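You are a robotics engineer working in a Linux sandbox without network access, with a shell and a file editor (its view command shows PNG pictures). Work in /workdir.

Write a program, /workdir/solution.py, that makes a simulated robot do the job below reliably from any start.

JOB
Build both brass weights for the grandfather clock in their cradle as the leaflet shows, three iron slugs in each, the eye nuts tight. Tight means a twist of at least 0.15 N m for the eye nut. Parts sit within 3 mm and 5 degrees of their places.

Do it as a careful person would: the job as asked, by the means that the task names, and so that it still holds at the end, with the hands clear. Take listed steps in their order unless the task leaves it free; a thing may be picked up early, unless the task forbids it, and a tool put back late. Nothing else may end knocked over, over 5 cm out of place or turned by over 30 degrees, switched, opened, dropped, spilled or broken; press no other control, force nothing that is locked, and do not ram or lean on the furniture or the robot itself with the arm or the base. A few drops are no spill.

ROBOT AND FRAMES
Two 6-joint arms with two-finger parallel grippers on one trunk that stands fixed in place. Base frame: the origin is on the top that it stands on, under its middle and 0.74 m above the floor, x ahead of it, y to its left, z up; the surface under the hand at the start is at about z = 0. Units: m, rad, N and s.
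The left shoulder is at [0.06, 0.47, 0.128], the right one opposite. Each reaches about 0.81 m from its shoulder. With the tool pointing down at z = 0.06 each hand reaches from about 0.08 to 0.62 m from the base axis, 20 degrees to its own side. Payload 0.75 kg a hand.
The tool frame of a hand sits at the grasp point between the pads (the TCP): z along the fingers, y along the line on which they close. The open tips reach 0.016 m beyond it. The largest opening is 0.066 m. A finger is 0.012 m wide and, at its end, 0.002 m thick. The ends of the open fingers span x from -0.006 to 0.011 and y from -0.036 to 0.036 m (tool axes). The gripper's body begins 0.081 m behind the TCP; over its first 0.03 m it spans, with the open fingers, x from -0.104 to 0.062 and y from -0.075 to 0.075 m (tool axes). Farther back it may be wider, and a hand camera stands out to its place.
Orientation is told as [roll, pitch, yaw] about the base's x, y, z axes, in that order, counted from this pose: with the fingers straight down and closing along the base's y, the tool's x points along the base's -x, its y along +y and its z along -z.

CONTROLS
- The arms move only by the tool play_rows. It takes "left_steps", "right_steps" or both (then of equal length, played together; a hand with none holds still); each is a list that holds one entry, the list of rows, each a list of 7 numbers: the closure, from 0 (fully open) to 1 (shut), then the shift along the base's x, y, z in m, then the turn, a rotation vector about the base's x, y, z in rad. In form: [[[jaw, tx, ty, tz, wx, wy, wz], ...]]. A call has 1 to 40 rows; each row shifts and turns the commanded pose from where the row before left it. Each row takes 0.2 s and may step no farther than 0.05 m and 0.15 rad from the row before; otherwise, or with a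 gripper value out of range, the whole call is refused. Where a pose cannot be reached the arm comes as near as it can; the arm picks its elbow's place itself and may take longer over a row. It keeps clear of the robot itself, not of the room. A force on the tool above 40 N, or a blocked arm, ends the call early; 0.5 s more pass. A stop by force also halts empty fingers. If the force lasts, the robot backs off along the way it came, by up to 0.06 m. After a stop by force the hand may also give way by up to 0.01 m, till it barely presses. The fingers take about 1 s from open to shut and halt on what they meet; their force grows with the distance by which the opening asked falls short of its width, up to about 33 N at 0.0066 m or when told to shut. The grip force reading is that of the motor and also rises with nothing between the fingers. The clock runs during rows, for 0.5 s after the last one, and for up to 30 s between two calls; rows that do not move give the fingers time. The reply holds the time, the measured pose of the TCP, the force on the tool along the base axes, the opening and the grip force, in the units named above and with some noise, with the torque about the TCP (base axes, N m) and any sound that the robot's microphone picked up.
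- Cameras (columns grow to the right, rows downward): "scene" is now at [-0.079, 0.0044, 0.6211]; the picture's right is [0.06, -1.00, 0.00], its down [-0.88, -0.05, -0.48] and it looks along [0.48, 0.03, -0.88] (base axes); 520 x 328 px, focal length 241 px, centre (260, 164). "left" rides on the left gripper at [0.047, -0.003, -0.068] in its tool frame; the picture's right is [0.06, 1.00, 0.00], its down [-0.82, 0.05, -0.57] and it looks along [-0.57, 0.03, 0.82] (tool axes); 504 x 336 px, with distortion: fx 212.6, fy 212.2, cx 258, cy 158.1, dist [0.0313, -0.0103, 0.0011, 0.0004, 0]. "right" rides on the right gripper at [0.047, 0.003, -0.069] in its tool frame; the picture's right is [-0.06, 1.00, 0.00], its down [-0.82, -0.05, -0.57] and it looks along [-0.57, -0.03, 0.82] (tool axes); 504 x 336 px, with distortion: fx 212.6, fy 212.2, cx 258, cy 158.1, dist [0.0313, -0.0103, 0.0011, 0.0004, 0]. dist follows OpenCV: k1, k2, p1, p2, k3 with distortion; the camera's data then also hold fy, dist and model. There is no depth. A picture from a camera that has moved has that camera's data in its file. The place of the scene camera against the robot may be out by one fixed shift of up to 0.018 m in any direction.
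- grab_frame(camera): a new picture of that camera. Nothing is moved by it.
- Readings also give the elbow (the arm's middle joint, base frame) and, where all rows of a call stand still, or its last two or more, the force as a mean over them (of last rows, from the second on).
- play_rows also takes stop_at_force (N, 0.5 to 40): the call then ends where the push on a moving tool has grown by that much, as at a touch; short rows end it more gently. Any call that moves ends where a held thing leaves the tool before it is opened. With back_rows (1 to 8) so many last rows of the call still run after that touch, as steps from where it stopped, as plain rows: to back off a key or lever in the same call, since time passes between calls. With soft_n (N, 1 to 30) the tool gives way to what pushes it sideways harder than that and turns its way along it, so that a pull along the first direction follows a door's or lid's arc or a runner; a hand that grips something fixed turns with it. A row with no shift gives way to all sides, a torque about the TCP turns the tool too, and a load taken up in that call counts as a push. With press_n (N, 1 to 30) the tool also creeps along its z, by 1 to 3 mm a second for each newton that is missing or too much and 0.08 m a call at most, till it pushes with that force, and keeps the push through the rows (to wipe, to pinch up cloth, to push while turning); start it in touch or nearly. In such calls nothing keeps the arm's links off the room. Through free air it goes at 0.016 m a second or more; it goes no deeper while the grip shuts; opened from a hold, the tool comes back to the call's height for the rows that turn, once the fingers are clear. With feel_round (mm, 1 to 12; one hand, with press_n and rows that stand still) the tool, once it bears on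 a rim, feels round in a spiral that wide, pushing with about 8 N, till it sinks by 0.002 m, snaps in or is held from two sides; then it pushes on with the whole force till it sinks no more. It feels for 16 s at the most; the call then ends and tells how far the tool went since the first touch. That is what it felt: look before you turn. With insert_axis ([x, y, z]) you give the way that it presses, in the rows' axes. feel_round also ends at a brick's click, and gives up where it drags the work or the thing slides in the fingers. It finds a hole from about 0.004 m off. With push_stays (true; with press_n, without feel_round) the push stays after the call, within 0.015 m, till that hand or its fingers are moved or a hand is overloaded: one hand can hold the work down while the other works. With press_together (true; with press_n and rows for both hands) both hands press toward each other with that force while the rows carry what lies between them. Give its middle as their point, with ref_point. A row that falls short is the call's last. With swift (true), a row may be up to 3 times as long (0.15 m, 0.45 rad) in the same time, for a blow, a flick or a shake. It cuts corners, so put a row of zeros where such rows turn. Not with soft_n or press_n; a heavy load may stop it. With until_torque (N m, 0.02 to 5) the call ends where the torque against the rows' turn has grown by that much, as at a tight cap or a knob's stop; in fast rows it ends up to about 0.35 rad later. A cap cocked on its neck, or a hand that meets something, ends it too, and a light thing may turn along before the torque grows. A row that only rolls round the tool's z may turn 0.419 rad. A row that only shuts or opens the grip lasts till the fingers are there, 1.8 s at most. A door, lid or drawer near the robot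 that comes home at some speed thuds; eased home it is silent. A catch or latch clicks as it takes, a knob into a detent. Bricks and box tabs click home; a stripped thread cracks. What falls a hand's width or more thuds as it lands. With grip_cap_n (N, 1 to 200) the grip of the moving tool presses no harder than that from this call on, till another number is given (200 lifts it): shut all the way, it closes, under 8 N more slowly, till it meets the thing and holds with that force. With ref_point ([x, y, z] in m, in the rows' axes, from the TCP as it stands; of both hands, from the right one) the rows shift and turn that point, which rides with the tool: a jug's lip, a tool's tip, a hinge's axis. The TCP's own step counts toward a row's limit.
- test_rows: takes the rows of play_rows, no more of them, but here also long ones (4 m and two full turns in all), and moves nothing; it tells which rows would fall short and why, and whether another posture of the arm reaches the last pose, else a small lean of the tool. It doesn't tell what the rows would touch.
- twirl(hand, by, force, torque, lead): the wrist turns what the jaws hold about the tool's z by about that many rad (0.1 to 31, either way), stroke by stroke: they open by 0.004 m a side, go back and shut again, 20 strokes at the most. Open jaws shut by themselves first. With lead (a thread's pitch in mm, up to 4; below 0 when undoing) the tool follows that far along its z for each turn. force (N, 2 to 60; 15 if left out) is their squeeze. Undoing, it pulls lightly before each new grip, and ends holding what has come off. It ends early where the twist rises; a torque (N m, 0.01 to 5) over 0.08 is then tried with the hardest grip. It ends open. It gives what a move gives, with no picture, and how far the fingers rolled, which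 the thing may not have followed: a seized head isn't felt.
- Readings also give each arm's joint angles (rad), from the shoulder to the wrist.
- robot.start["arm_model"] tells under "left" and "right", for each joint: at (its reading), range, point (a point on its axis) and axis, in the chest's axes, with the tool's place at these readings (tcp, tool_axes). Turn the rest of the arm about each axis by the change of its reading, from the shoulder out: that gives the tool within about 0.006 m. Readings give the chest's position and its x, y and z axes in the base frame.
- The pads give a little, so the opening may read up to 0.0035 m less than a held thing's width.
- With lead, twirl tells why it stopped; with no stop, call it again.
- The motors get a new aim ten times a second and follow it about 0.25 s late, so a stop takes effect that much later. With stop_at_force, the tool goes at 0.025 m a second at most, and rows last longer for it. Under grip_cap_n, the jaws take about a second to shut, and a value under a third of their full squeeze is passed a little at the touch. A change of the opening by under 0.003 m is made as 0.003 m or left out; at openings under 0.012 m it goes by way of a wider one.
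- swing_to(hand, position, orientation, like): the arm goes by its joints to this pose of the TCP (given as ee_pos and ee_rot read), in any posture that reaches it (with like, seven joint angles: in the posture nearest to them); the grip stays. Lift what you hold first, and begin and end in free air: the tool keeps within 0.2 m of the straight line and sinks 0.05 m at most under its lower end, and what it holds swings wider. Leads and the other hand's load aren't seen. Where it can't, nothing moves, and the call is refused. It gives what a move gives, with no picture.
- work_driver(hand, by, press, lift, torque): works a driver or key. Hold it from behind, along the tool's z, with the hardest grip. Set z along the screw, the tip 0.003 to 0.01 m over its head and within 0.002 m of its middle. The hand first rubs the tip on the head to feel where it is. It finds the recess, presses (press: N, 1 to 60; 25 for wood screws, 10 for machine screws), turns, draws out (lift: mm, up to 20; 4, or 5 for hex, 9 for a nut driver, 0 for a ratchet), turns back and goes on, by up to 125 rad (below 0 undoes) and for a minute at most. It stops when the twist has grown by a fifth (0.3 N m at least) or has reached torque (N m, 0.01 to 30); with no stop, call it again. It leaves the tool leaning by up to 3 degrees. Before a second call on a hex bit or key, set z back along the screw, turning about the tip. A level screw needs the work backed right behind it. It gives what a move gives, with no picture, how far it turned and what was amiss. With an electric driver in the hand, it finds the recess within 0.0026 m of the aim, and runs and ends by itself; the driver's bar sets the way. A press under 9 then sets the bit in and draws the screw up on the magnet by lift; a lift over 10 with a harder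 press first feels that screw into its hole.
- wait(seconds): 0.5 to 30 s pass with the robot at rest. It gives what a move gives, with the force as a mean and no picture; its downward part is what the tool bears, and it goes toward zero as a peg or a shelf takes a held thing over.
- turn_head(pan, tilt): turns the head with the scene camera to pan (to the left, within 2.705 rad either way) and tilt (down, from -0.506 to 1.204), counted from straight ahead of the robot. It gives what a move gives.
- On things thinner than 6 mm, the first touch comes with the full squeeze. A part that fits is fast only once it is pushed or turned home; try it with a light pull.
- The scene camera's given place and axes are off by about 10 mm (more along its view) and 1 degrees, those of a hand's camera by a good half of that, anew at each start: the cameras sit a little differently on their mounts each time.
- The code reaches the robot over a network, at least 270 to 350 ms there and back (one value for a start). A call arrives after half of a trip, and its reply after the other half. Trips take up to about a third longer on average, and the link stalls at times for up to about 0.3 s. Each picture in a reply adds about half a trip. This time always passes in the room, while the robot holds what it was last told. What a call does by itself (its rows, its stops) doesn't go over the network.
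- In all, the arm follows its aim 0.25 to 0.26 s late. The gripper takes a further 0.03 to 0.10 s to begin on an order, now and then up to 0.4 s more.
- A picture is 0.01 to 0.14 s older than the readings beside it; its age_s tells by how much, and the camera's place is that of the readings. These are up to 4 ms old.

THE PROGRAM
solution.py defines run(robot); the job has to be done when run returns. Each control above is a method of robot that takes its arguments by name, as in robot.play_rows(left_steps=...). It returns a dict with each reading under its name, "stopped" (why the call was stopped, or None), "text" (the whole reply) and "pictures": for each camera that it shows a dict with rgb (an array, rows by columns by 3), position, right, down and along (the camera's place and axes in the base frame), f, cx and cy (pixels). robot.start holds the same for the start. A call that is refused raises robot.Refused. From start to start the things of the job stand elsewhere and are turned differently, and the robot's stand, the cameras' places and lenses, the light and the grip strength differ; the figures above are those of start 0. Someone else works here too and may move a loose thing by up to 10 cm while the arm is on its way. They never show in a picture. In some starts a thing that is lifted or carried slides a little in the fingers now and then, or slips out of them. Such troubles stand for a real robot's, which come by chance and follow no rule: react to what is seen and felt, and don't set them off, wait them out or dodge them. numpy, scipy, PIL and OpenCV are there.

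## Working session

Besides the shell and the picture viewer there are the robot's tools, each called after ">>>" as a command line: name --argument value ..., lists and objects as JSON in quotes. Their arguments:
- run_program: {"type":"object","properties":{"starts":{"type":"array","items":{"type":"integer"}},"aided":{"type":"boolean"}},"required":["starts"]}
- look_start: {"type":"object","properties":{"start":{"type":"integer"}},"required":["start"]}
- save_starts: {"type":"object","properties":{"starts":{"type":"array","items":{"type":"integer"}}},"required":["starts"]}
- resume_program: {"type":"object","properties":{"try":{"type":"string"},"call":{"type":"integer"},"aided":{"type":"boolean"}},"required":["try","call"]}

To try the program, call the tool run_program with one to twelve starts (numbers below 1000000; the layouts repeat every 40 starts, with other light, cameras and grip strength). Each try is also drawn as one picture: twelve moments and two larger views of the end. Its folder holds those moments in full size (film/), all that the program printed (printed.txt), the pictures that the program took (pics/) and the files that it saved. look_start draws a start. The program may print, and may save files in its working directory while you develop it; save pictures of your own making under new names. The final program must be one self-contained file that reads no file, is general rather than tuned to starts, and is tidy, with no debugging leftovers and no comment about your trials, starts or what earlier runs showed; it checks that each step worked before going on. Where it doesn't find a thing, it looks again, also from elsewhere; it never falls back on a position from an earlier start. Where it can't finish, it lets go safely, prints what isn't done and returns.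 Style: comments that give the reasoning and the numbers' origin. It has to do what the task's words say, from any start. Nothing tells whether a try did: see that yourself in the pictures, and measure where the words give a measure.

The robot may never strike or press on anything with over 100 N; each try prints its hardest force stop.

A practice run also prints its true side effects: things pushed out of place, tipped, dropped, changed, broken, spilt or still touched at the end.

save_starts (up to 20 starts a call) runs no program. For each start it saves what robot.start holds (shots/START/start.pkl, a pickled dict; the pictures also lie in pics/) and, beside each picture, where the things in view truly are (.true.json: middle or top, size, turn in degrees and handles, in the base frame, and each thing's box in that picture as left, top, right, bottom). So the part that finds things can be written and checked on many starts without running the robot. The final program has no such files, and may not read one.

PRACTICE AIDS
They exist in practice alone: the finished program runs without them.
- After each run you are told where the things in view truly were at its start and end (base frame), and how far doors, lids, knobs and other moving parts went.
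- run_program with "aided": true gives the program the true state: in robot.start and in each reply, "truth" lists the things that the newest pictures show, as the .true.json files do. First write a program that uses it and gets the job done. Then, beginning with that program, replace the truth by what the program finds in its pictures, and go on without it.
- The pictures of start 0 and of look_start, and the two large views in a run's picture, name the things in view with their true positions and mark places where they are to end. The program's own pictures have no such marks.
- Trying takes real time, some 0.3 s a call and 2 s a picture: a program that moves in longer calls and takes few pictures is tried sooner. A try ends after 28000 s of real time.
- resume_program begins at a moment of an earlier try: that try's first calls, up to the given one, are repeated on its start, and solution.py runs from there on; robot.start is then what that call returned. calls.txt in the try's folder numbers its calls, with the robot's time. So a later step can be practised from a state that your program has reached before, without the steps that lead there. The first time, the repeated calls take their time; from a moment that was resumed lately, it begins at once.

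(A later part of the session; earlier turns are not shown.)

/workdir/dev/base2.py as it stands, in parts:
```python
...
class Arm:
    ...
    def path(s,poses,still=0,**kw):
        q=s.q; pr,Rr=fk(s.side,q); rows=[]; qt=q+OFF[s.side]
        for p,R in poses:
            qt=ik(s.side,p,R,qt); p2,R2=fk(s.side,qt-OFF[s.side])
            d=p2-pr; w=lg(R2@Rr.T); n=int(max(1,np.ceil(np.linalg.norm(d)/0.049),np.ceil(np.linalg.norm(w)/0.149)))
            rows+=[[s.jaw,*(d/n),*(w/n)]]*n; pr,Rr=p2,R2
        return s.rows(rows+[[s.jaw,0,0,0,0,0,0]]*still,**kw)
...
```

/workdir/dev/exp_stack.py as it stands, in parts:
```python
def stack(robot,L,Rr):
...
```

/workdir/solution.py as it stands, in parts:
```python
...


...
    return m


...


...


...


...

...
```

>>> resume_program --try "018_start0" --call 361 --aided true

```text
start 0: the program ran to its end; ended at 859 s after 193 calls; force stops 0; side effects: none; picture: runs/023_start0/film.png
truly, at the start (base frame, m): weight spindle middle [0.492, 0.391, 0.087], turned 69.0 degrees; iron slug middle [0.175, 0.237, 0.021], turned 1.0 degrees; iron slug middle [0.268, 0.457, 0.021], turned -2.0 degrees; iron slug middle [0.162, 0.009, 0.021], turned 44.0 degrees; brass shell middle [0.364, -0.131, 0.069], turned -153.0 degrees; brass top middle [0.351, -0.426, 0.008], turned -176.0 degrees; weight spindle middle [0.16, 0.117, 0.087], turned -7.0 degrees; iron slug middle [-0.003, 0.132, 0.021], turned -162.0 degrees; iron slug middle [0.257, 0.262, 0.021], turned -21.0 degrees; iron slug middle [0.383, -0.034, 0.021], turned -165.0 degrees; brass shell middle [0.429, -0.305, 0.069], turned -112.0 degrees; brass top middle [0.103, -0.12, 0.008], turned 139.0 degrees; eye nut middle [0.208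, -0.379, 0.006], turned -3.0 degrees; eye nut middle [0.193, -0.086, 0.006], turned -95.0 degrees; parts board middle [0.39, 0.26, 0.009], turned -90.0 degrees; leaflet middle [0.558, 0.031, 0.133], turned -91.0 degrees
truly, at the end (base frame, m): weight spindle middle [0.492, 0.391, 0.087], turned 69.0 degrees; iron slug middle [0.268, 0.457, 0.021], turned -2.0 degrees; brass shell middle [0.364, -0.131, 0.069], turned -153.0 degrees; brass top middle [0.279, -0.08, 0.169], turned -180.0 degrees; weight spindle middle [0.28, -0.08, 0.097], turned 0.0 degrees; iron slug middle [-0.003, 0.132, 0.021], turned -162.0 degrees; iron slug middle [0.383, -0.034, 0.021], turned -165.0 degrees; brass shell middle [0.279, -0.08, 0.098], turned -81.0 degrees; brass top middle [0.103, -0.12, 0.008], turned 139.0 degrees; eye nut middle [0.208, -0.379, 0.006], turned -3.0 degrees; eye nut middle [0.28, -0.08, 0.197], turned -120.0 degrees; parts board middle [0.39, 0.26, 0.009], turned -90.0 degrees; leaflet middle [0.558, 0.031, 0.133], turned -91.0 degrees
 [0.0, 2.1, -0.5] 0.12 0.0044 [([0.28, -0.079, 0.198], 81.0, 0)]  
c9_1 q6 -12 [276.6 -82.1 208.8] [-0.1, -0.5, -0.3] 0.14 0.0061 []  
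c9_2 q6 3 [275.4 -82.3 209.2] [0.9, 6.9, 2.2] 0.08 0.0083 []  
c9_3 q6 17 [273.6 -81.5 210. ] [-5.4, -12.1, -4.4] 0.17 0.0098 []  
c9_4 q6 32 [272.9 -79.7 210.8] [-1.8, 2.0, 0.2] 0.1 0.0109 [([0.281, -0.077, 0.198], 39.0, 1)]  
c9_5 q6 47 [271.9 -78.6 210.7] [-7.2, -10.6, -7.8] 0.19 0.0113 []  
c9_6 q6 63 [271.5 -77.9 210.5] [-4.8, -7.3, -8.6] 0.13 0.0111 []  
c9_7 q6 78 [272.5 -77.8 210.1] [-2.8, -1.8, -7.7] 0.1 0.01 []  
c9_8 q6 93 [275.2 -78.7 209.9] [-3.0, -8.4, -9.9] 0.18 0.0078 [([0.287, -0.09, 0.198], -46.0, 4)]  
c9_9 q6 107 [277.7 -79.8 209.6] [-0.7, -2.1, -6.9] 0.14 0.0049 []  
c9_10 q6 122 [277.5 -79.8 209.2] [1.5, 4.8, -1.3] 0.12 0.0039 []  
c9_11 q6 138 [277.7 -80.2 209.6] [-2.3, -5.7, -4.7] -0.04 0.0 [] stopped in row 5 (right hand): the held thing left the tool; the commanded pose is now the measured one ['stopped in row 5 (right hand): the held thing left the tool; the commanded pose is now the measured one']
c10o q6 67 [276.2 -80.1 209.5] [1.5, 4.8, 2.2] -0.08 0.0463 [([0.28, -0.08, 0.197], -82.0, 0)]  
c10_0 q6 81 [273.7 -76.6 212.2] [-3.5, -6.4, -4.1] -0.11 0.0102 [([0.281, -0.081, 0.197], -20.0, 1)] stopped in row 5 (right hand): the held thing left the tool; the commanded pose is now the measured one ['stopped in row 5 (right hand): the held thing left the tool; the commanded pose is now the measured one']
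c10_1 q6 96 [272.9 -74.8 212.1] [-1.9, -4.8, -5.0] 0.16 0.0084 []  
c10_2 q6 111 [274.  -75.  212.4] [1.7, 5.3, -1.2] 0.04 0.0065 []  
c10_3 q6 126 [275.5 -75.8 212.7] [1.3, 1.6, -1.3] 0.15 0.0045 []  
c10_4 q6 141 [274.4 -76.4 212.7] [2.0, 6.7, 4.1] 0.1 0.0041 [([0.278, -0.085, 0.198], -81.0, 2)]  
c10_5 q6 155 [271.2 -76.6 213. ] [0.1, 3.9, 3.7] 0.11 0.0049 []  
c10_6 q6 170 [271.  -76.3 212.9] [2.9, 11.3, 8.1] 0.08 0.0067 []  
c10_7 q6 175 [271.  -76.2 212.9] [-1.7, 2.3, 1.3] 0.1 0.0073 []  
c10_8 q6 175 [271.  -76.1 212.9] [-1.6, 2.7, 0.9] 0.13 0.0074 [([0.271, -0.084, 0.198], -120.0, 3)]  
c10_9 q6 175 [271.2 -76.  212.9] [-0.5, 1.1, 1.1] 0.13 0.0074 []  
c10_10 q6 175 [271.1 -75.9 212.9] [-0.9, 1.7, 1.5] 0.13 0.0074 []  
c10_11 q6 175 [271.1 -75.9 212.9] [-0.1, 2.8, 0.8] 0.11 0.0074 []  
end q6 175 [271.1 -75.9 212.9] [-0.1, 2.8, 0.8] 0.11 0.0074 [([0.271, -0.084, 0.198], -121.0, 3)]  
open q6 175 [274.5 -78.2 214.3] [-3.8, -10.8, -4.2] 0.17 0.0464 [([0.28, -0.08, 0.197], -120.0, 0)]  
CALLS 84
```

```bash
cd /workdir && cut -c1-130 runs/023_start0/printed.txt | sed -n 12,75p
```

```text
  sink 0.1,0.2,20.3|2.9 -0.0,0.2,18.2|1.7 -0.0,0.2,18.1|4.4 -0.0,-0.0,18.1|2.7 -0.4,-0.7,18.1|-0.5
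t0 q6 -159 [277.8 -82.9 217.1] [-2.9, -2.9, -0.5] 0.1 0.0039 [([0.28, -0.081, 0.203], -144.0, 0)]  
t1 q6 -59 [278.1 -81.9 216.8] [-2.7, -3.9, 0.8] 0.11 0.0039 [([0.28, -0.081, 0.203], 117.0, 0)]  
t2 q6 41 [278.5 -82.1 216.6] [0.4, 0.6, 3.1] 0.1 0.004 [([0.28, -0.081, 0.202], 17.0, 0)]  
t3 q6 141 [278.4 -83.  216.4] [-1.8, -4.2, -1.0] 0.13 0.0039 [([0.28, -0.081, 0.202], -83.0, 0)]  
c0o q6 -38 [276.7 -84.2 213.3] [-3.0, -7.4, -4.9] -0.09 0.0467 [([0.28, -0.08, 0.202], -83.0, 0)]  
c0_0 q6 52 [275.4 -82.  216.4] [-2.9, -3.3, 0.1] 0.12 0.0042 []  
c0_1 q6 141 [277.4 -80.8 217. ] [-2.9, -5.1, -0.3] 0.14 0.004 []  
c1o q6 -38 [277.7 -84.2 216.9] [-4.1, -7.1, -3.9] -0.06 0.0457 [([0.28, -0.08, 0.201], 95.0, 0)]  
c1_0 q6 52 [275.3 -81.1 216. ] [-3.1, -4.7, -0.7] 0.14 0.0048 []  
c1_1 q6 141 [277.2 -80.9 217.6] [-1.7, -3.4, 0.5] 0.11 0.004 []  
c2o q6 -38 [277.  -83.  215.4] [-0.7, -2.3, 0.4] -0.06 0.0457 [([0.28, -0.08, 0.201], -85.0, 0)]  
c2_0 q6 51 [272.6 -80.6 214.9] [-4.6, -6.9, 0.3] 0.13 0.0052 []  
c2_1 q6 142 [276.6 -80.6 215.7] [0.1, 1.4, 1.7] 0.09 0.0042 []  
c3o q6 -38 [278.3 -83.  212.1] [0.0, 0.9, 0.9] -0.1 0.0465 [([0.28, -0.08, 0.2], 94.0, 0)]  
c3_0 q6 52 [272.  -80.7 214.5] [-3.2, -3.4, -0.7] 0.15 0.0063 []  
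c3_1 q6 142 [276.6 -80.1 215.4] [0.0, 1.4, 0.6] 0.08 0.0042 []  
c4o q6 -38 [278.9 -84.4 215.4] [-2.5, -4.4, -1.4] -0.06 0.0465 [([0.28, -0.08, 0.2], -87.0, 0)]  
c4_0 q6 51 [272.3 -80.5 214.1] [-5.4, -7.8, -0.8] 0.18 0.0076 []  
c4_1 q6 141 [277.  -81.1 215. ] [-2.4, -7.0, 0.2] 0.11 0.0042 []  
c5o q6 -38 [279.1 -84.1 213.7] [-3.9, -8.2, -3.0] -0.09 0.0465 [([0.28, -0.08, 0.199], 92.0, 0)]  
c5_0 q6 50 [271.9 -80.4 213.2] [-3.2, -2.5, 0.2] 0.13 0.0086 []  
c5_1 q6 141 [277.4 -80.8 212.8] [-2.2, -4.3, -0.5] 0.13 0.0042 []  
c6o q6 -39 [278.7 -84.  212.8] [-4.6, -9.4, -3.7] -0.04 0.0459 [([0.28, -0.08, 0.199], -89.0, 0)]  
c6_0 q6 -25 [278.7 -83.1 212.3] [0.6, 4.0, 4.2] 0.09 0.0042 [([0.28, -0.08, 0.199], -96.0, 0)]  
c6_1 q6 -10 [276.6 -82.7 212.2] [1.6, 5.0, 5.8] 0.11 0.0048 []  
c6_2 q6 5 [275.7 -82.5 212.1] [-1.9, -4.0, -0.2] 0.14 0.0063 []  
c6_3 q6 20 [274.9 -82.1 212.2] [0.0, 2.0, 3.9] 0.13 0.0078 []  
c6_4 q6 35 [273.6 -81.6 212.4] [-4.5, -4.3, 0.2] 0.12 0.009 [([0.28, -0.08, 0.199], -148.0, 0)]  
c6_5 q6 50 [272.3 -80.  212.5] [-0.6, 3.3, 4.7] 0.1 0.0098 []  
c6_6 q6 65 [271.1 -78.7 212.2] [-3.9, -1.6, 0.0] 0.16 0.0101 []  
c6_7 q6 80 [270.8 -76.8 211.9] [-6.3, -6.6, -0.3] 0.21 0.0097 [([0.281, -0.081, 0.199], 169.0, 0)]  
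c6_8 q6 95 [272.8 -76.4 211.9] [-0.6, 6.5, 1.7] 0.15 0.0087 [([0.282, -0.084, 0.199], 146.0, 1)]  
c6_9 q6 110 [275.5 -77.6 211.9] [-2.1, -3.3, -0.6] 0.15 0.0072 []  
c6_10 q6 125 [279.5 -80.  212.1] [2.3, 4.6, 0.7] 0.13 0.005 []  
c6_11 q6 140 [278.3 -80.2 212.4] [4.3, 8.7, 5.7] 0.14 0.0041 []  
c7o q6 -39 [278.7 -82.5 211.3] [2.8, 6.9, 3.5] -0.08 0.0465 [([0.28, -0.08, 0.198], 87.0, 0)]  
c7_0 q6 -26 [278.6 -83.4 213.8] [-1.8, -2.1, 2.4] 0.13 0.0042 [([0.28, -0.08, 0.198], 85.0, 0)]  
c7_1 q6 -11 [276.5 -83.3 214. ] [3.9, 9.0, 9.7] 0.1 0.0052 []  
c7_2 q6 4 [275.6 -82.6 214.4] [0.0, 2.4, 5.0] 0.14 0.0066 []  
c7_3 q6 19 [275.2 -81.8 214.7] [-4.8, -9.7, 0.1] 0.17 0.0077 []  
c7_4 q6 34 [275.4 -81.5 216. ] [-4.4, -9.0, -0.7] 0.12 0.0082 [([0.28, -0.08, 0.198], 40.0, 0)]  
c7_5 q6 49 [275.7 -81.7 216.6] [0.4, 3.7, 10.7] 0.07 0.008 []  
c7_6 q6 64 [274.9 -81.6 218.3] [-2.7, -0.7, 7.1] 0.14 0.0074 []  
c7_7 q6 79 [273.4 -80.4 218.9] [-0.2, 6.8, 10.0] 0.13 0.0069 []  
c7_8 q6 94 [272.3 -79.6 219.5] [1.1, 11.1, 14.0] 0.1 0.0064 [([0.28, -0.081, 0.198], -2.0, 0)]  
c7_9 q6 109 [272.2 -79.8 219.9] [-2.1, 1.3, 8.0] 0.11 0.0059 []  
c7_10 q6 124 [272.7 -78.8 220.3] [1.0, 8.1, 11.6] 0.14 0.0052 []  
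c7_11 q6 139 [273.5 -79.4 220.5] [1.3, 8.1, 12.2] 0.09 0.0045 []  
c8o q6 -40 [280.9 -82.2 204.6] [0.4, 2.3, -1.1] -0.06 0.0462 [([0.28, -0.08, 0.198], -69.0, 0)]  
c8_0 q6 -26 [279.5 -82.  219.4] [0.0, 0.8, 2.3] 0.09 0.0041 [([0.281, -0.08, 0.198], -91.0, 0)]  
c8_1 q6 -11 [279.1 -82.  219.6] [2.4, 6.6, 8.5] 0.14 0.0045 []  
c8_2 q6 3 [277.9 -82.1 219.6] [2.3, 9.5, 10.1] 0.07 0.0051 []  
c8_3 q6 18 [277.1 -81.9 219.8] [-1.4, 1.3, 5.7] 0.18 0.0057 []  
c8_4 q6 33 [277.1 -81.1 219.9] [-4.7, -8.6, -0.2] 0.23 0.0062 [([0.281, -0.079, 0.198], -132.0, 0)]  
c8_5 q6 48 [275.8 -80.9 220. ] [-6.7, -10.5, 0.2] 0.26 0.0065 [([0.281, -0.079, 0.198], -144.0, 0)]  
c8_6 q6 63 [274.7 -80.1 220.3] [-2.4, 0.6, 3.7] 0.13 0.0065 []  
c8_7 q6 78 [273.4 -78.5 220.7] [-6.2, -10.1, 0.1] 0.24 0.0061 [([0.281, -0.08, 0.198], -173.0, 0)]  
c8_8 q6 93 [272.7 -77.1 220.9] [0.7, 10.2, 9.6] 0.12 0.0056 [([0.28, -0.08, 0.198], 169.0, 0)]  
c8_9 q6 108 [272.6 -78.3 221.8] [-3.6, -4.8, -0.2] 0.13 0.0051 []  
c8_10 q6 123 [272.9 -78.4 222.2] [-1.8, 0.5, 3.8] 0.15 0.0046 []  
c8_11 q6 138 [273.9 -78.2 222.4] [-0.2, 0.3, 4.6] 0.11 0.0042 []  
c9o q6 -41 [280.2 -81.8 215.6] [0.7, 0.6, 1.0] -0.12 0.0466 [([0.28, -0.08, 0.197], 106.0, 0)]  
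c9_0 q6 -27 [277.4 -81.8 208.8] [0.0, 2.1, -0.5] 0.12 0.0044 [([0.28, -0.079, 0.198], 81.0, 0)]  
```

```bash
mkdir -p /workdir/src && cd /workdir && cat > src/10_kin.py <<'EOF'
import cv2
import numpy as np
from scipy import ndimage
from scipy.optimize import least_squares
from scipy.spatial.transform import Rotation

rad = np.radians
norm = np.linalg.norm
UP = np.array([0.0, 0.0, 1.0])


class Trouble(Exception):
    """A step did not work; the caller looks again and retries or gives up."""


# ---------------------------------------------------------------- kinematics
# Link lengths follow from robot.start["arm_model"]. Joints: waist, shoulder,
# elbow, forearm roll, wrist pitch, wrist roll.
UPPER_ARM = np.array([0.05955, 0.0, 0.3])
FOREARM = 0.3
HAND = 0.1998
# The ranges less a margin for the offsets of the readings. The elbow stays bent
# and the wrist pitch above 0.3 rad, as the arm cannot follow rows through a
# singular posture. Within this box every straight line in joint space is safe.
Q_LOW = np.array([-2.6, -1.7, 0.5, -2.8, 0.32, -2.85])
Q_HIGH = np.array([2.6, 1.15, 2.95, 2.8, 2.08, 2.85])
FINGERS_DOWN = np.diag([-1.0, 1.0, -1.0])


def turn(axis, angle):
    """Rotation matrices about the x, y or z axis (0, 1, 2)."""
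    angle = np.asarray(angle, float)
    i, j = (axis + 1) % 3, (axis + 2) % 3
    m = np.zeros(angle.shape + (3, 3))
    m[..., axis, axis] = 1
    m[..., i, i] = m[..., j, j] = np.cos(angle)
    m[..., j, i] = np.sin(angle)
    m[..., i, j] = -m[..., j, i]
    return m


def from_rotvec(w):
    return Rotation.from_rotvec(w).as_matrix()


def to_rotvec(R):
    return Rotation.from_matrix(R).as_rotvec()


def heading(azimuth):
    azimuth = np.asarray(azimuth, float)
    return np.stack([np.cos(azimuth), np.sin(azimuth), 0 * azimuth], -1)


def bearing(v):
    return np.arctan2(v[..., 1], v[..., 0])


def wrap(angle, period=2 * np.pi):
    return (angle + period / 2) % period - period / 2


def unit(v):
    return v / np.maximum(norm(v, axis=-1, keepdims=True), 1e-12)


def attitude(azimuth, tilt):
    """Tool axes with the fingers tilted from straight down toward an azimuth.
    They close level; with a positive tilt the camera is on the under side."""
    return turn(2, azimuth) @ turn(1, -np.asarray(tilt, float)) @ FINGERS_DOWN


def links(shoulder, q):
    """Elbow, wrist, TCP and tool axes for joint angles of shape (..., 6)."""
    R = turn(2, q[..., 0]) @ turn(1, q[..., 1])
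    elbow = shoulder + R @ UPPER_ARM
    R = R @ turn(1, q[..., 2])
    wrist = elbow + FOREARM * R[..., 2]
    R = R @ turn(2, q[..., 3]) @ turn(1, q[..., 4]) @ turn(2, q[..., 5])
    return elbow, wrist, wrist + HAND * R[..., 2], R


def forward(shoulder, q):
    return links(shoulder, q)[2:]


def inverse(shoulder, p, R):
    """Joint angles (elbow up, wrist pitch positive); NaN out of reach."""
    w = p - HAND * R[..., 2] - shoulder
    d, upper = norm(w, axis=-1), norm(UPPER_ARM)
    lean = np.arctan2(norm(w[..., :2], axis=-1), w[..., 2])
    with np.errstate(invalid="ignore"):
        first = lean - np.arccos((upper**2 + d**2 - FOREARM**2) / (2 * upper * d))
        second = lean + np.arccos((FOREARM**2 + d**2 - upper**2) / (2 * FOREARM * d))
    lift = first - np.arctan2(UPPER_ARM[0], UPPER_ARM[2])
    M = np.swapaxes(turn(2, bearing(w)) @ turn(1, second), -1, -2) @ R
    return np.stack([bearing(w), lift, second - lift,
                     np.arctan2(M[..., 1, 2], M[..., 0, 2]),
                     np.arccos(np.clip(M[..., 2, 2], -1, 1)),
                     np.arctan2(M[..., 2, 1], -M[..., 2, 0])], -1)


def in_range(q):
    return ((q >= Q_LOW) & (q <= Q_HIGH)).all(-1)


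def jacobian(shoulder, q):
    """How the TCP moves with each joint (3 x 6)."""
    return (forward(shoulder, q + 1e-6 * np.eye(6))[0] - forward(shoulder, q)[0]).T / 1e-6

EOF
cat > dev/base5.py <<'EOF'
import pickle
np.set_printoptions(precision=4,suppress=True,linewidth=220)
D=rad
STIFFNESS=np.array([43,265,227,10,37,10.]); FRICTION=np.array([3,6,4,1,1,1])*1e-3
LOG=[];MLOG=[]
class Arm:
    def __init__(s,robot,side,jaw=0.):
        s.robot=robot; s.side=side; k=-1 if side=='left' else 1
        s.sign=np.array([k,1,1,k,1,k]); s.shoulder=np.array([0.06,-0.47*k,0.128])
        s.offset=s.sign*{'left':D([2.77,0.48,-0.47,-5.77,-1.89,-0.19]),'right':D([-1.7,-0.27,-0.15,2.33,2.42,4.2])}[side]
        Arm.reply=robot.start; s.jaw=jaw; s.load=0.; s.band=np.zeros(6); s.trim=np.zeros(6); s.kick=1.
        s.sync()
    def get(s,n): return Arm.reply[s.side+'_'+n]
    def sync(s):
        Arm.reply=s.robot.swing_to(hand=s.side,position=list(s.get('ee_pos')),orientation=list(s.get('ee_rot')),like=list(s.get('joint angles'))) if (a:=s.read) is not None else None
        s.aim=a; s.want=s.q; s.trim=np.zeros(6)
    @property
    def read(s): return inverse(s.shoulder,np.array(s.get('ee_pos')),Rotation.from_euler('xyz',s.get('ee_rot')).as_matrix()@FINGERS_DOWN)
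    @property
    def q(s): return s.read+s.offset
    @property
    def p(s): return forward(s.shoulder,s.q)[0]
    @property
    def R(s): return forward(s.shoulder,s.q)[1]
    @property
    def F(s): return np.array(s.get('ft_force'))
    def ik(s,p,R):
        q=inverse(s.shoulder,np.array(p,float),R); assert np.isfinite(q).all(),p; return q
    def send(s,aims,still=1,tag='',**kw):
        rows=[]; p0,R0=forward(s.shoulder,s.aim)
        for a in aims:
            p1,R1=forward(s.shoulder,a); d=p1-p0; w=to_rotvec(R1@R0.T); n=int(max(1,np.ceil(norm(d)/0.049),np.ceil(norm(w)/0.149)))
            rows+=[[float(x) for x in (s.jaw,*(d/n),*(w/n))]]*n; p0,R0=p1,R1; s.aim=a
        rows+=[[s.jaw,0,0,0,0,0,0]]*still
        for i in range(0,len(rows),40):
            Arm.reply=s.robot.play_rows(**{s.side+'_steps':[rows[i:i+40]]},**kw)
            extra=[x for x in Arm.reply['text'].split('\n') if not x.startswith(('clock','left_','right_','chest','head','left joints','right joints','stops so','hardest'))]
            if extra: print('  !!',s.side,Arm.reply['clock'],extra)
            if 'now the measured' in Arm.reply['text']: s.aim=s.read; s.want=s.q; s.trim[:]=0; break
        MLOG.append((s.side,tag,s.aim.copy(),s.read,s.want-s.offset,np.r_[s.F,s.get('wrist_torque')],s.load,Arm.reply['clock']))
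    def follow(s,path,still=1,**kw):
        aims=[]; prev=s.q
        for q in path:
            d=q-prev; prev=q
            s.band+=(np.sign(d)-s.band)*np.minimum(1,np.abs(d)/0.012)*s.kick
            aims.append(q-s.offset+jacobian(s.shoulder,q)[2]*s.load/STIFFNESS+FRICTION*s.band+s.trim)
        s.want=path[-1]; s.send(aims,still,**kw)
    def swing(s,q1,step=0.09,still=2,**kw):
        q0=s.q; n=int(np.ceil(np.abs(q1-q0).max()/step))+1; s.trim=np.zeros(6)
        s.follow([q0+(q1-q0)*t for t in np.arange(1,n+1)/n],still,**kw)
    def go(s,p,R=None,step=0.03,gain=1.,**kw):
        q0=s.q; p0,Ra=forward(s.shoulder,q0)
        if R is None: R=forward(s.shoulder,s.want)[1]
        s.trim=s.trim+s.want-q0
        d=np.array(p,float)-p0; w=to_rotvec(R@Ra.T); d[:2]*=gain; w*=gain
        n=int(max(1,np.ceil(norm(d)/step),np.ceil(norm(w)/0.1)))
        s.follow([s.ik(p0+d*t,from_rotvec(w*t)@Ra) for t in np.arange(1,n+1)/n],**kw)
    def by(s,d,**kw): s.go(s.p+d,**kw)
    def sink(s,P,R,step=0.003,free=None,maxlag=0.03,gain=1.,quiet=False):
        lag=0; out=[]
        for i in range(60):
            p=s.p
            if p[2]<P[2]+0.0005: break
            dz=min(step,p[2]-P[2]+0.0003)
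            xy=P[:2] if free is None or p[2]>free else p[:2]
            s.go(np.r_[xy,p[2]-dz],R,gain=gain,tag='sink')
            got=p[2]-s.p[2]; lag=max(0,lag+dz-got) if got<0.6*dz else 0
            out.append(np.r_[(s.p-P)*1000,s.F[2]])
            if lag>maxlag: break
        if not quiet: print('  sink',' '.join('%.1f,%.1f,%.1f|%.1f'%tuple(o) for o in out))
        return np.array(out)
    def grip(s,j,n=1,**kw): s.jaw=j; s.send([],n,**kw)
    def roll(s,a,rate=0.4,still=1,**kw):
        n=int(np.ceil(abs(a)/rate)); z=forward(s.shoulder,s.aim)[1][:,2]
        Arm.reply=s.robot.play_rows(**{s.side+'_steps':[[[s.jaw,0,0,0,*[float(x) for x in z*a/n]]]*n+[[s.jaw,0,0,0,0,0,0]]*still]},**kw)
        s.aim=s.aim+np.r_[0,0,0,0,0,a]; s.want=s.want+np.r_[0,0,0,0,0,a]
        extra=[x for x in Arm.reply['text'].split('\n') if not x.startswith(('clock','left_','right_','chest','head','left joints','right joints','stops so','hardest'))]
        if extra: print('  !!',s.side,extra)
        if 'now the measured' in Arm.reply['text']: s.aim=s.read; s.want=s.q; s.trim[:]=0
    def pic(s,name,save=True):
        g=s.robot.grab_frame(camera=s.side); P=g['pictures'][s.side]
        LOG.append((name,s.side,P,{k:v for k,v in Arm.reply.items() if k not in('pictures','text','truth')},g.get('truth'),s.load))
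        if save: cv2.imwrite(name+'.png',P['rgb'][:,:,::-1])
        s.seen=g.get('truth'); return P
    def view(s,X,az,elev,dist):
        R=attitude(az,D(55)-elev); a=R@[-0.574,0,0.818]
        return s.ik(np.array(X)-a*dist-R@[0.047,0,-0.068],R)
    def find(s,name,near):
        T=[t for t in (s.seen or []) if t['name']==name]
        if T: return min(T,key=lambda t:norm(np.array(t['centre'])-near))
def run(robot):
    try: main(robot)
    finally: pickle.dump(LOG,open('log.pkl','wb')); pickle.dump(MLOG,open('mlog.pkl','wb'))
EOF
cat src/10_kin.py dev/base5.py - > solution.py <<'EOF'
def main(robot):
    L=Arm(robot,'left'); A=Arm(robot,'right',0.3); S=np.array([0.28,-0.08,0])
    L.swing(L.view([0.28,-0.08,0.19],D(-95),D(15),0.33))
    R=attitude(D(200),0); P=np.array([0.23,-0.263,0.034])+heading(D(200))*0.004
    A.swing(A.ik(P+UP*0.14,attitude(D(20),0))); A.swing(A.ik(P+UP*0.1,R)); A.jaw=0.55; A.go(P+UP*0.04,R); A.go(P+UP*0.02,R); A.sink(P,R,step=0.002)
    A.grip(0.85); A.grip(1); A.load=0.4; A.go(P+UP*0.04,R); A.go(P+UP*0.23,R)
    R=attitude(D(215),0); P=np.r_[S[:2],0.185+0.034]
    A.go(P+UP*0.045,R); A.go(P+UP*0.03,R); A.sink(P+UP*0.015,R); L.pic('o'); d=np.array(L.find('eye nut',A.p)['centre'])-A.p; print(d)
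    P[:2]=S[:2]-d[:2]; A.sink(P+UP*0.001,R,step=0.002); A.sink(P-UP*0.02,R,step=0.002,free=P[2]-0.002,maxlag=0.005)
    def rep(tag,pic=True):
        t=None
        if pic: L.pic(tag); t=L.find('eye nut',S+UP*0.2)
        print(tag,'q6 %.0f lag %.1f'%(np.degrees(A.read[5]),np.degrees(A.aim[5]-A.read[5])),(A.p*1000).round(1),'tilt %.1f'%np.degrees(np.arccos(-A.R[2,2])),A.F,A.get('wrist_torque')[2],A.get('opening'),t and (t['centre'],t['yaw'],t['tilt']))
        return t
    rep('t0'); A.roll(D(300)); rep('t1'); done=0
    for c in range(14):
        A.grip(0.3); A.roll(-np.pi); t=rep(f'c{c}o')
        if c<10: A.go(np.r_[P[:2],t['centre'][2]+0.0135])
        A.grip(0.8); A.grip(1)
        n=12 if c>=8 else 2
        for k in range(n):
            A.roll(np.pi/n,still=2); T=A.get('wrist_torque')[2]
            if n==2 or T>0.17 or k%4==0: rep(f'c{c}_{k}',T>0.2)
            done+=T>0.3
            if done>7: break
        if done>7: break
    rep('end'); A.grip(0.3); rep('open')
EOF
```

```text
(no output)
```

>>> resume_program --try "018_start0" --call 361 --aided true

```text
start 0: the program ran to its end; ended at 894 s after 225 calls; force stops 0; side effects: none; picture: runs/024_start0/film.png
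truly, at the start (base frame, m): weight spindle middle [0.492, 0.391, 0.087], turned 69.0 degrees; iron slug middle [0.175, 0.237, 0.021], turned 1.0 degrees; iron slug middle [0.268, 0.457, 0.021], turned -2.0 degrees; iron slug middle [0.162, 0.009, 0.021], turned 44.0 degrees; brass shell middle [0.364, -0.131, 0.069], turned -153.0 degrees; brass top middle [0.351, -0.426, 0.008], turned -176.0 degrees; weight spindle middle [0.16, 0.117, 0.087], turned -7.0 degrees; iron slug middle [-0.003, 0.132, 0.021], turned -162.0 degrees; iron slug middle [0.257, 0.262, 0.021], turned -21.0 degrees; iron slug middle [0.383, -0.034, 0.021], turned -165.0 degrees; brass shell middle [0.429, -0.305, 0.069], turned -112.0 degrees; brass top middle [0.103, -0.12, 0.008], turned 139.0 degrees; eye nut middle [0.208, -0.379, 0.006], turned -3.0 degrees; eye nut middle [0.193, -0.086, 0.006], turned -95.0 degrees; parts board middle [0.39, 0.26, 0.009], turned -90.0 degrees; leaflet middle [0.558, 0.031, 0.133], turned -91.0 degrees
truly, at the end (base frame, m): weight spindle middle [0.492, 0.391, 0.087], turned 69.0 degrees; iron slug middle [0.268, 0.457, 0.021], turned -2.0 degrees; brass shell middle [0.364, -0.131, 0.069], turned -153.0 degrees; brass top middle [0.28, -0.08, 0.168], turned -175.0 degrees; weight spindle middle [0.28, -0.08, 0.097], turned -1.0 degrees; iron slug middle [-0.003, 0.132, 0.021], turned -162.0 degrees; iron slug middle [0.383, -0.034, 0.021], turned -165.0 degrees; brass shell middle [0.28, -0.08, 0.098], turned -84.0 degrees; brass top middle [0.103, -0.12, 0.008], turned 139.0 degrees; eye nut middle [0.208, -0.379, 0.006], turned -3.0 degrees; eye nut middle [0.28, -0.08, 0.197], turned 150.0 degrees; parts board middle [0.39, 0.26, 0.009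], turned -90.0 degrees; leaflet middle [0.558, 0.031, 0.133], turned -91.0 degrees
0.081, 0.197], -150.0, 0)
c10_5 q6 51 lag 0.2 [275.6 -84.4 212.5] tilt 2.1 [-3.3 -6.  -4. ] 0.33 0.0048 ([0.28, -0.081, 0.197], -162.0, 0)
c10_6 q6 65 lag 0.5 [275.3 -84.1 212.8] tilt 2.3 [-1.3 -5.3 -2.8] 0.46 0.0049 ([0.28, -0.081, 0.197], -175.0, 0)
c10_7 q6 80 lag 0.6 [274.5 -84.1 212.8] tilt 2.5 [-1.9 -5.9 -2.4] 0.5 0.0052 ([0.279, -0.082, 0.197], 171.0, 1)
c10_8 q6 95 lag 1.2 [273.7 -84.3 212.9] tilt 2.9 [-2.2 -5.9 -1.9] 0.61 0.0057 ([0.278, -0.083, 0.197], 159.0, 1)
c10_9 q6 110 lag 1.1 [273.2 -84.2 213.2] tilt 3.1 [-1.9 -3.7 -1.8] 0.67 0.008 ([0.279, -0.084, 0.197], 154.0, 1)
c10_10 q6 125 lag 1.2 [271.9 -83.3 213.8] tilt 3.2 [-3.1 -4.8 -0.7] 0.63 0.0108 ([0.278, -0.084, 0.197], 153.0, 2)
c10_11 q6 140 lag 0.8 [268.7 -79.2 215.3] tilt 2.7 [-3.   0.7 -3.4] 0.23 0.0052 ([0.279, -0.088, 0.198], 154.0, 2)
c11o q6 -39 lag -0.3 [277.  -82.9 211.5] tilt 0.5 [ 1.3  3.7 -0.1] -0.06 0.0465 ([0.28, -0.08, 0.197], 154.0, 0)
c11_0 q6 -25 lag 1.0 [280.9 -86.4 211.9] tilt 1.0 [3.7 4.5 2.8] 0.53 0.0182 ([0.281, -0.079, 0.197], 148.0, 0)
  !! right ['stopped in row 3 (right hand): the held thing left the tool; the commanded pose is now the measured one']
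c11_4 q6 36 lag -0.1 [277.4 -90.6 213.6] tilt 2.4 [-4.2 -6.3 -2.4] 0.09 0.0 None
c11_8 q6 96 lag 0.1 [275.9 -88.3 214.6] tilt 3.5 [-5.4 -7.7 -2.7] 0.07 0.0 None
c12o q6 -39 lag -0.0 [279.3 -87.9 208.2] tilt 1.7 [-1.3  0.3 -1.8] -0.11 0.0466 ([0.28, -0.08, 0.197], 151.0, 0)
  !! right 844.9 ['stopped in row 1 (right hand): the held thing left the tool; the commanded pose is now the measured one']
c12_0 q6 -25 lag 0.2 [287.3 -94.5 209.6] tilt 2.2 [ 0.  -1.2  0.7] 0.12 0.0 None
c12_4 q6 36 lag 0.1 [282.2 -93.7 211.3] tilt 3.3 [-5.8 -9.  -2.1] 0.08 0.0 None
c12_8 q6 95 lag 0.3 [280.6 -90.8 211.7] tilt 4.1 [-2.8 -3.4  2.1] 0.11 0.0 None
c13o q6 -39 lag -0.5 [282.5 -88.5 204.7] tilt 2.1 [2.8 5.8 1.6] -0.06 0.0457 ([0.28, -0.08, 0.197], 150.0, 0)
  !! right 872.6 ['stopped in row 1 (right hand): the held thing left the tool; the commanded pose is now the measured one']
c13_0 q6 -25 lag 0.1 [287.8 -95.7 205.9] tilt 2.8 [ 0.1 -0.4  2. ] 0.1 0.0 None
c13_4 q6 35 lag -0.1 [283.2 -95.2 207.5] tilt 3.8 [-4.8 -7.1 -2.8] 0.09 0.0 None
c13_8 q6 95 lag 0.2 [282.9 -93.9 208.6] tilt 4.8 [-6.2 -8.3 -0.9] 0.17 0.0 None
end q6 140 lag 0.7 [280.2 -92.6 208.7] tilt 5.1 [-4.7 -3.1 -0.1] 0.12 0.0 ([0.295, -0.075, 0.198], 150.0, 5)
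open q6 140 lag 0.2 [283.1 -93.8 208.5] tilt 5.1 [-2.8 -4.4 -1.8] -0.01 0.0466 ([0.28, -0.08, 0.197], 150.0, 0)
```

```bash
cd /workdir && cut -c1-170 runs/024_start0/printed.txt | head -48
```

```text
  sink -1.3,-1.0,16.9|0.4 1.2,1.7,16.3|2.5 0.6,1.1,14.3|3.0 -0.1,0.0,12.3|3.2 -0.5,-0.3,10.4|2.0 0.1,-0.2,8.1|2.6 0.6,0.2,6.1|2.8 0.4,0.3,4.3|2.3 -0.4,0.2,2.4|3.4 -0.4,-0
  sink -0.9,-0.6,9.7|3.6 -0.7,-0.2,8.4|2.6 -0.0,0.7,4.4|2.4 -1.1,0.0,1.0|3.1 0.1,-0.1,-0.6|2.7
[ 0.0019  0.0021 -0.0144]
  sink 0.7,-0.2,10.7|2.5 1.4,-0.5,8.5|2.5 1.2,-1.3,7.0|1.7 1.2,0.2,6.1|2.9 -0.4,-0.3,3.5|0.5 -0.3,0.1,3.3|1.6 0.0,-1.0,-0.2|2.6
  sink -0.5,-0.5,20.6|-0.5 0.4,0.8,18.9|2.7 0.1,0.3,17.9|6.4 -0.0,0.1,17.9|3.5 -0.0,0.1,17.9|8.4 -0.0,0.3,17.9|10.3
t0 q6 -158 lag 0.1 [278.  -81.8 216.9] tilt 0.3 [ 3.1  2.7 10.3] 0.03 0.0039 ([0.28, -0.08, 0.203], -144.0, 0)
t1 q6 142 lag 0.1 [278.4 -82.1 216. ] tilt 0.3 [1.4 1.5 7.6] 0.13 0.0039 ([0.28, -0.08, 0.202], -84.0, 0)
c0o q6 -38 lag -0.3 [277.7 -82.  211. ] tilt 0.7 [-0.8 -0.7  0.4] -0.09 0.0458 ([0.28, -0.08, 0.202], -85.0, 0)
  !! right 624.7 ['stopped in row 1 (right hand): the held thing left the tool; the commanded pose is now the measured one']
c0_0 q6 51 lag -0.1 [276.5 -82.1 216.2] tilt 1.8 [-1.5 -4.5  0.7] 0.14 0.0041 None
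c0_1 q6 141 lag 0.6 [277.6 -81.4 216.3] tilt 2.1 [-2.4 -4.2 -0.1] 0.11 0.004 None
c1o q6 -38 lag -0.3 [277.6 -79.4 209.3] tilt 0.7 [4.1 8.2 2.2] -0.07 0.0466 ([0.28, -0.08, 0.201], 96.0, 0)
c1_0 q6 51 lag 0.1 [276.1 -84.6 217.8] tilt 1.6 [-2.7 -3.1 -2.5] 0.13 0.004 None
c1_1 q6 140 lag 0.6 [276.7 -84.5 218.6] tilt 2.5 [-3.  -4.6 -2.8] 0.12 0.0039 None
c2o q6 -38 lag -0.6 [278.  -83.  217.5] tilt 0.6 [3.6 7.1 1.6] -0.09 0.0466 ([0.28, -0.08, 0.201], -84.0, 0)
c2_0 q6 51 lag 0.0 [276.4 -83.1 215.6] tilt 1.5 [-3.5 -3.4 -0.4] 0.13 0.0041 None
c2_1 q6 140 lag 0.3 [277.  -82.6 215.8] tilt 2.6 [-2.4 -4.4  0.2] 0.12 0.004 None
c3o q6 -39 lag -0.6 [277.4 -81.3 211.8] tilt 0.8 [3.2 6.7 2.3] -0.09 0.0465 ([0.28, -0.08, 0.2], 95.0, 0)
c3_0 q6 51 lag 0.1 [276.8 -84.8 215.4] tilt 1.3 [-2.1 -5.5 -2.4] 0.15 0.004 None
c3_1 q6 140 lag 0.5 [276.8 -84.8 215.8] tilt 2.2 [-2.7 -5.4 -2.8] 0.11 0.004 None
c4o q6 -39 lag -0.3 [278.5 -82.7 214.5] tilt 0.3 [2.9 7.7 1.9] -0.12 0.0461 ([0.28, -0.08, 0.2], -84.0, 0)
c4_0 q6 52 lag -0.3 [274.9 -82.2 215. ] tilt 1.8 [-3.4 -5.5 -0.9] 0.09 0.004 None
c4_1 q6 141 lag 0.5 [276.5 -82.4 215.5] tilt 2.6 [-1.  -1.4 -0.2] 0.15 0.004 None
c5o q6 -39 lag -0.3 [277.5 -81.4 212.2] tilt 0.6 [3.6 8.  2.4] -0.08 0.0463 ([0.28, -0.08, 0.199], 96.0, 0)
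c5_0 q6 51 lag -0.4 [276.6 -84.5 214.4] tilt 1.9 [-2.8 -4.4 -2.6] 0.18 0.0041 None
c5_1 q6 141 lag 0.5 [276.6 -84.5 214.9] tilt 2.5 [-2.6 -5.2 -2.2] 0.11 0.004 None
c6o q6 -38 lag -0.6 [278.4 -81.5 213.6] tilt 0.4 [3.4 8.2 2. ] -0.08 0.0466 ([0.28, -0.08, 0.199], -84.0, 0)
c6_0 q6 51 lag -0.1 [275.8 -84.6 213.7] tilt 2.0 [-3.8 -4.7 -1.4] 0.12 0.0041 None
c6_1 q6 140 lag 0.6 [276.8 -84.2 214.5] tilt 2.6 [-1.9 -0.7 -0.7] 0.12 0.0041 None
c7o q6 -39 lag -0.3 [278.6 -83.3 211.4] tilt 0.7 [3.5 8.5 3.1] -0.12 0.0465 ([0.28, -0.08, 0.198], 96.0, 0)
c7_0 q6 51 lag 0.3 [275.7 -83.4 212.9] tilt 1.6 [-2.4 -1.7 -0.5] 0.1 0.0041 None
c7_1 q6 141 lag 0.5 [276.5 -83.3 213.6] tilt 2.5 [-2.3 -5.7 -1.7] 0.15 0.004 None
c8o q6 -38 lag -0.4 [277.6 -81.9 212.5] tilt 0.2 [4.1 7.8 2.8] -0.08 0.0457 ([0.28, -0.08, 0.198], -84.0, 0)
c8_0 q6 -24 lag 0.1 [277.7 -83.7 212.6] tilt 0.6 [-0.2  0.2 -0.6] 0.09 0.004 None
c8_4 q6 36 lag 0.1 [276.1 -83.6 212.5] tilt 1.5 [-2.6 -3.8 -0.9] 0.08 0.0041 None
c8_8 q6 96 lag 0.2 [276.2 -81.9 212.9] tilt 2.6 [-3.  -3.5 -1.2] 0.11 0.0041 None
c9o q6 -38 lag -0.6 [279.1 -81.5 210. ] tilt 0.5 [3.4 7.2 1.2] -0.1 0.0462 ([0.28, -0.08, 0.197], 95.0, 0)
c9_0 q6 -24 lag 0.0 [277.6 -83.9 211.8] tilt 0.4 [ 2.   2.8 -0.1] 0.12 0.0041 None
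c9_4 q6 36 lag -0.4 [275.5 -83.7 211.8] tilt 1.7 [-2.4 -3.5 -2.6] 0.12 0.0041 None
c9_8 q6 96 lag 0.2 [273.9 -83.9 212.2] tilt 2.5 [-2.3 -2.4 -2.8] 0.13 0.0042 None
c10o q6 -39 lag -0.3 [277.1 -83.1 212.2] tilt 0.6 [4.1 8.1 3. ] -0.06 0.0456 ([0.28, -0.08, 0.197], -85.0, 0)
c10_0 q6 -24 lag 0.1 [277.7 -84.4 212.1] tilt 0.6 [ 1.6  2.7 -0.4] 0.12 0.004 None
c10_4 q6 36 lag 0.0 [275.4 -84.7 212.5] tilt 1.7 [-1.4 -3.2 -2.1] 0.28 0.0045 ([0.279, -0.081, 0.197], -150.0, 0)
c10_5 q6 51 lag 0.2 [275.6 -84.4 212.5] tilt 2.1 [-3.3 -6.  -4. ] 0.33 0.0048 ([0.28, -0.081, 0.197], -162.0, 0)
c10_6 q6 65 lag 0.5 [275.3 -84.1 212.8] tilt 2.3 [-1.3 -5.3 -2.8] 0.46 0.0049 ([0.28, -0.081, 0.197], -175.0, 0)
c10_7 q6 80 lag 0.6 [274.5 -84.1 212.8] tilt 2.5 [-1.9 -5.9 -2.4] 0.5 0.0052 ([0.279, -0.082, 0.197], 171.0, 1)
c10_8 q6 95 lag 1.2 [273.7 -84.3 212.9] tilt 2.9 [-2.2 -5.9 -1.9] 0.61 0.0057 ([0.278, -0.083, 0.197], 159.0, 1)
c10_9 q6 110 lag 1.1 [273.2 -84.2 213.2] tilt 3.1 [-1.9 -3.7 -1.8] 0.67 0.008 ([0.279, -0.084, 0.197], 154.0, 1)
```

```bash
cd /workdir && cat src/10_kin.py dev/base5.py - > solution.py <<'EOF'
def main(robot):
    L=Arm(robot,'left'); A=Arm(robot,'right',0.3); rng=np.random.default_rng(1)
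    L.swing(L.ik([0.25,0.42,0.3],attitude(D(-10),D(10))))
    R=attitude(D(20),0); P=np.array([0.23,-0.263,0.034])+heading(D(200))*0.004
    A.swing(A.ik(P+UP*0.14,R)); A.jaw=0.55; A.go(P+UP*0.04,R); A.go(P+UP*0.02,R); A.sink(P,R,step=0.002,quiet=True)
    A.grip(0.85); A.grip(1); A.load=0.4; A.go(P+UP*0.04,R); A.go(P+UP*0.28,R)
    def rnd(a,tilts,roll):
        while 1:
            p=np.array([rng.uniform(0.12,0.42),rng.uniform(-0.08,0.55)*np.sign(a.shoulder[1]),rng.uniform(0.27,0.36)])
            R=attitude(bearing(p-a.shoulder)+rng.uniform(-1.2,1.2),D(rng.uniform(*tilts)))@turn(2,rng.uniform(-roll,roll))
            q=inverse(a.shoulder,p,R); w=links(a.shoulder,q)[1]
            if in_range(q) and norm((w-a.shoulder)[:2])>0.17 and w[0]>0.08 and abs(q[3])<1.8: return q
    for i in range(45):
        A.swing(rnd(A,(0,50),2.8),tag='probe'); A.pic(f'r{i}',False)
    res={}
    for i in range(8):
        q=rnd(A,(35,50),0); p,R=forward(A.shoulder,q)
        for kick,gain in ((1,1),(0,1),(0,0.6),(1,0.6)):
            A.kick=1; A.swing(q); A.go(p-UP*0.02,R); A.kick=kick
            o=A.sink(p-UP*0.04,R,step=0.002,gain=gain,quiet=True); P=p-UP*0.04+np.r_[heading(rng.uniform(0,7))[:2]*0.004,-0.014]
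            o2=A.sink(P,R,step=0.002,gain=gain,quiet=True)
            res.setdefault((kick,gain),[]).append(np.r_[norm(o[-4:,:2],axis=1),norm(o2[-4:,:2],axis=1)])
    for k,v in res.items(): print(k,'rms',np.sqrt((np.array(v)**2).mean(0)).round(2),'max',np.array(v).max(0).round(1))
    A.kick=1; A.swing(A.ik([0.25,-0.42,0.3],attitude(D(10),D(10))))
    R=attitude(D(-50),D(42)); P=np.array([0.268,0.457,0.027])
    L.swing(L.ik(P+UP*0.2,R)); L.go(P+UP*0.04,R); L.go(P+UP*0.02,R); L.sink(P,R,step=0.002,quiet=True); L.grip(1); L.load=5.7; L.go(P+UP*0.04,R); L.go(P+UP*0.28,R)
    for i in range(35):
        L.swing(rnd(L,(25,55),0.3),step=0.06,tag='probe'); L.pic(f'l{i}',False)
EOF
```

```text
(no output)
```

>>> resume_program --try "018_start0" --call 361 --aided true

```text
start 0: the program crashed; ended at 1779 s after 757 calls; force stops 0; side effects: cw eye1 is still touched; picture: runs/025_start0/film.png
truly, at the start (base frame, m): weight spindle middle [0.492, 0.391, 0.087], turned 69.0 degrees; iron slug middle [0.175, 0.237, 0.021], turned 1.0 degrees; iron slug middle [0.268, 0.457, 0.021], turned -2.0 degrees; iron slug middle [0.162, 0.009, 0.021], turned 44.0 degrees; brass shell middle [0.364, -0.131, 0.069], turned -153.0 degrees; brass top middle [0.351, -0.426, 0.008], turned -176.0 degrees; weight spindle middle [0.16, 0.117, 0.087], turned -7.0 degrees; iron slug middle [-0.003, 0.132, 0.021], turned -162.0 degrees; iron slug middle [0.257, 0.262, 0.021], turned -21.0 degrees; iron slug middle [0.383, -0.034, 0.021], turned -165.0 degrees; brass shell middle [0.429, -0.305, 0.069], turned -112.0 degrees; brass top middle [0.103, -0.12, 0.008], turned 139.0 degrees; eye nut middle [0.208, -0.379, 0.006], turned -3.0 degrees; eye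 nut middle [0.193, -0.086, 0.006], turned -95.0 degrees; parts board middle [0.39, 0.26, 0.009], turned -90.0 degrees; leaflet middle [0.558, 0.031, 0.133], turned -91.0 degrees
truly, at the end (base frame, m): weight spindle middle [0.492, 0.391, 0.087], turned 69.0 degrees; iron slug middle [0.268, 0.457, 0.021], turned -2.0 degrees; brass shell middle [0.364, -0.131, 0.069], turned -153.0 degrees; brass top middle [0.28, -0.079, 0.169], turned -171.0 degrees; weight spindle middle [0.28, -0.08, 0.097], turned 0.0 degrees; iron slug middle [-0.003, 0.132, 0.021], turned -162.0 degrees; iron slug middle [0.383, -0.034, 0.021], turned -165.0 degrees; brass shell middle [0.28, -0.08, 0.098], turned -81.0 degrees; brass top middle [0.103, -0.12, 0.008], turned 139.0 degrees; eye nut middle [0.208, -0.379, 0.006], turned -3.0 degrees; eye nut middle [0.408, -0.382, 0.22], turned -122.0 degrees; parts board middle [0.39, 0.26, 0.009], turned -90.0 degrees
(1, 1) rms [1.13 1.73 0.83 1.28 1.38 1.04 1.14 1.02] max [1.5 2.7 1.3 2.1 2.2 1.8 2.1 1.8]
Traceback (most recent call last):
  File "solution.py", line 202, in run
    try: main(robot)
         ~~~~^^^^^^^
  File "solution.py", line 226, in main
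    for k,v in res.items(): print(k,'rms',np.sqrt((np.array(v)**2).mean(0)).round(2),'max',np.array(v).max(0).round(1))
                                                   ~~~~~~~~^^^
ValueError: setting an array element with a sequence. The requested array has an inhomogeneous shape after 1 dimensions. The detected shape was (8,) + inhomogeneous part.
```

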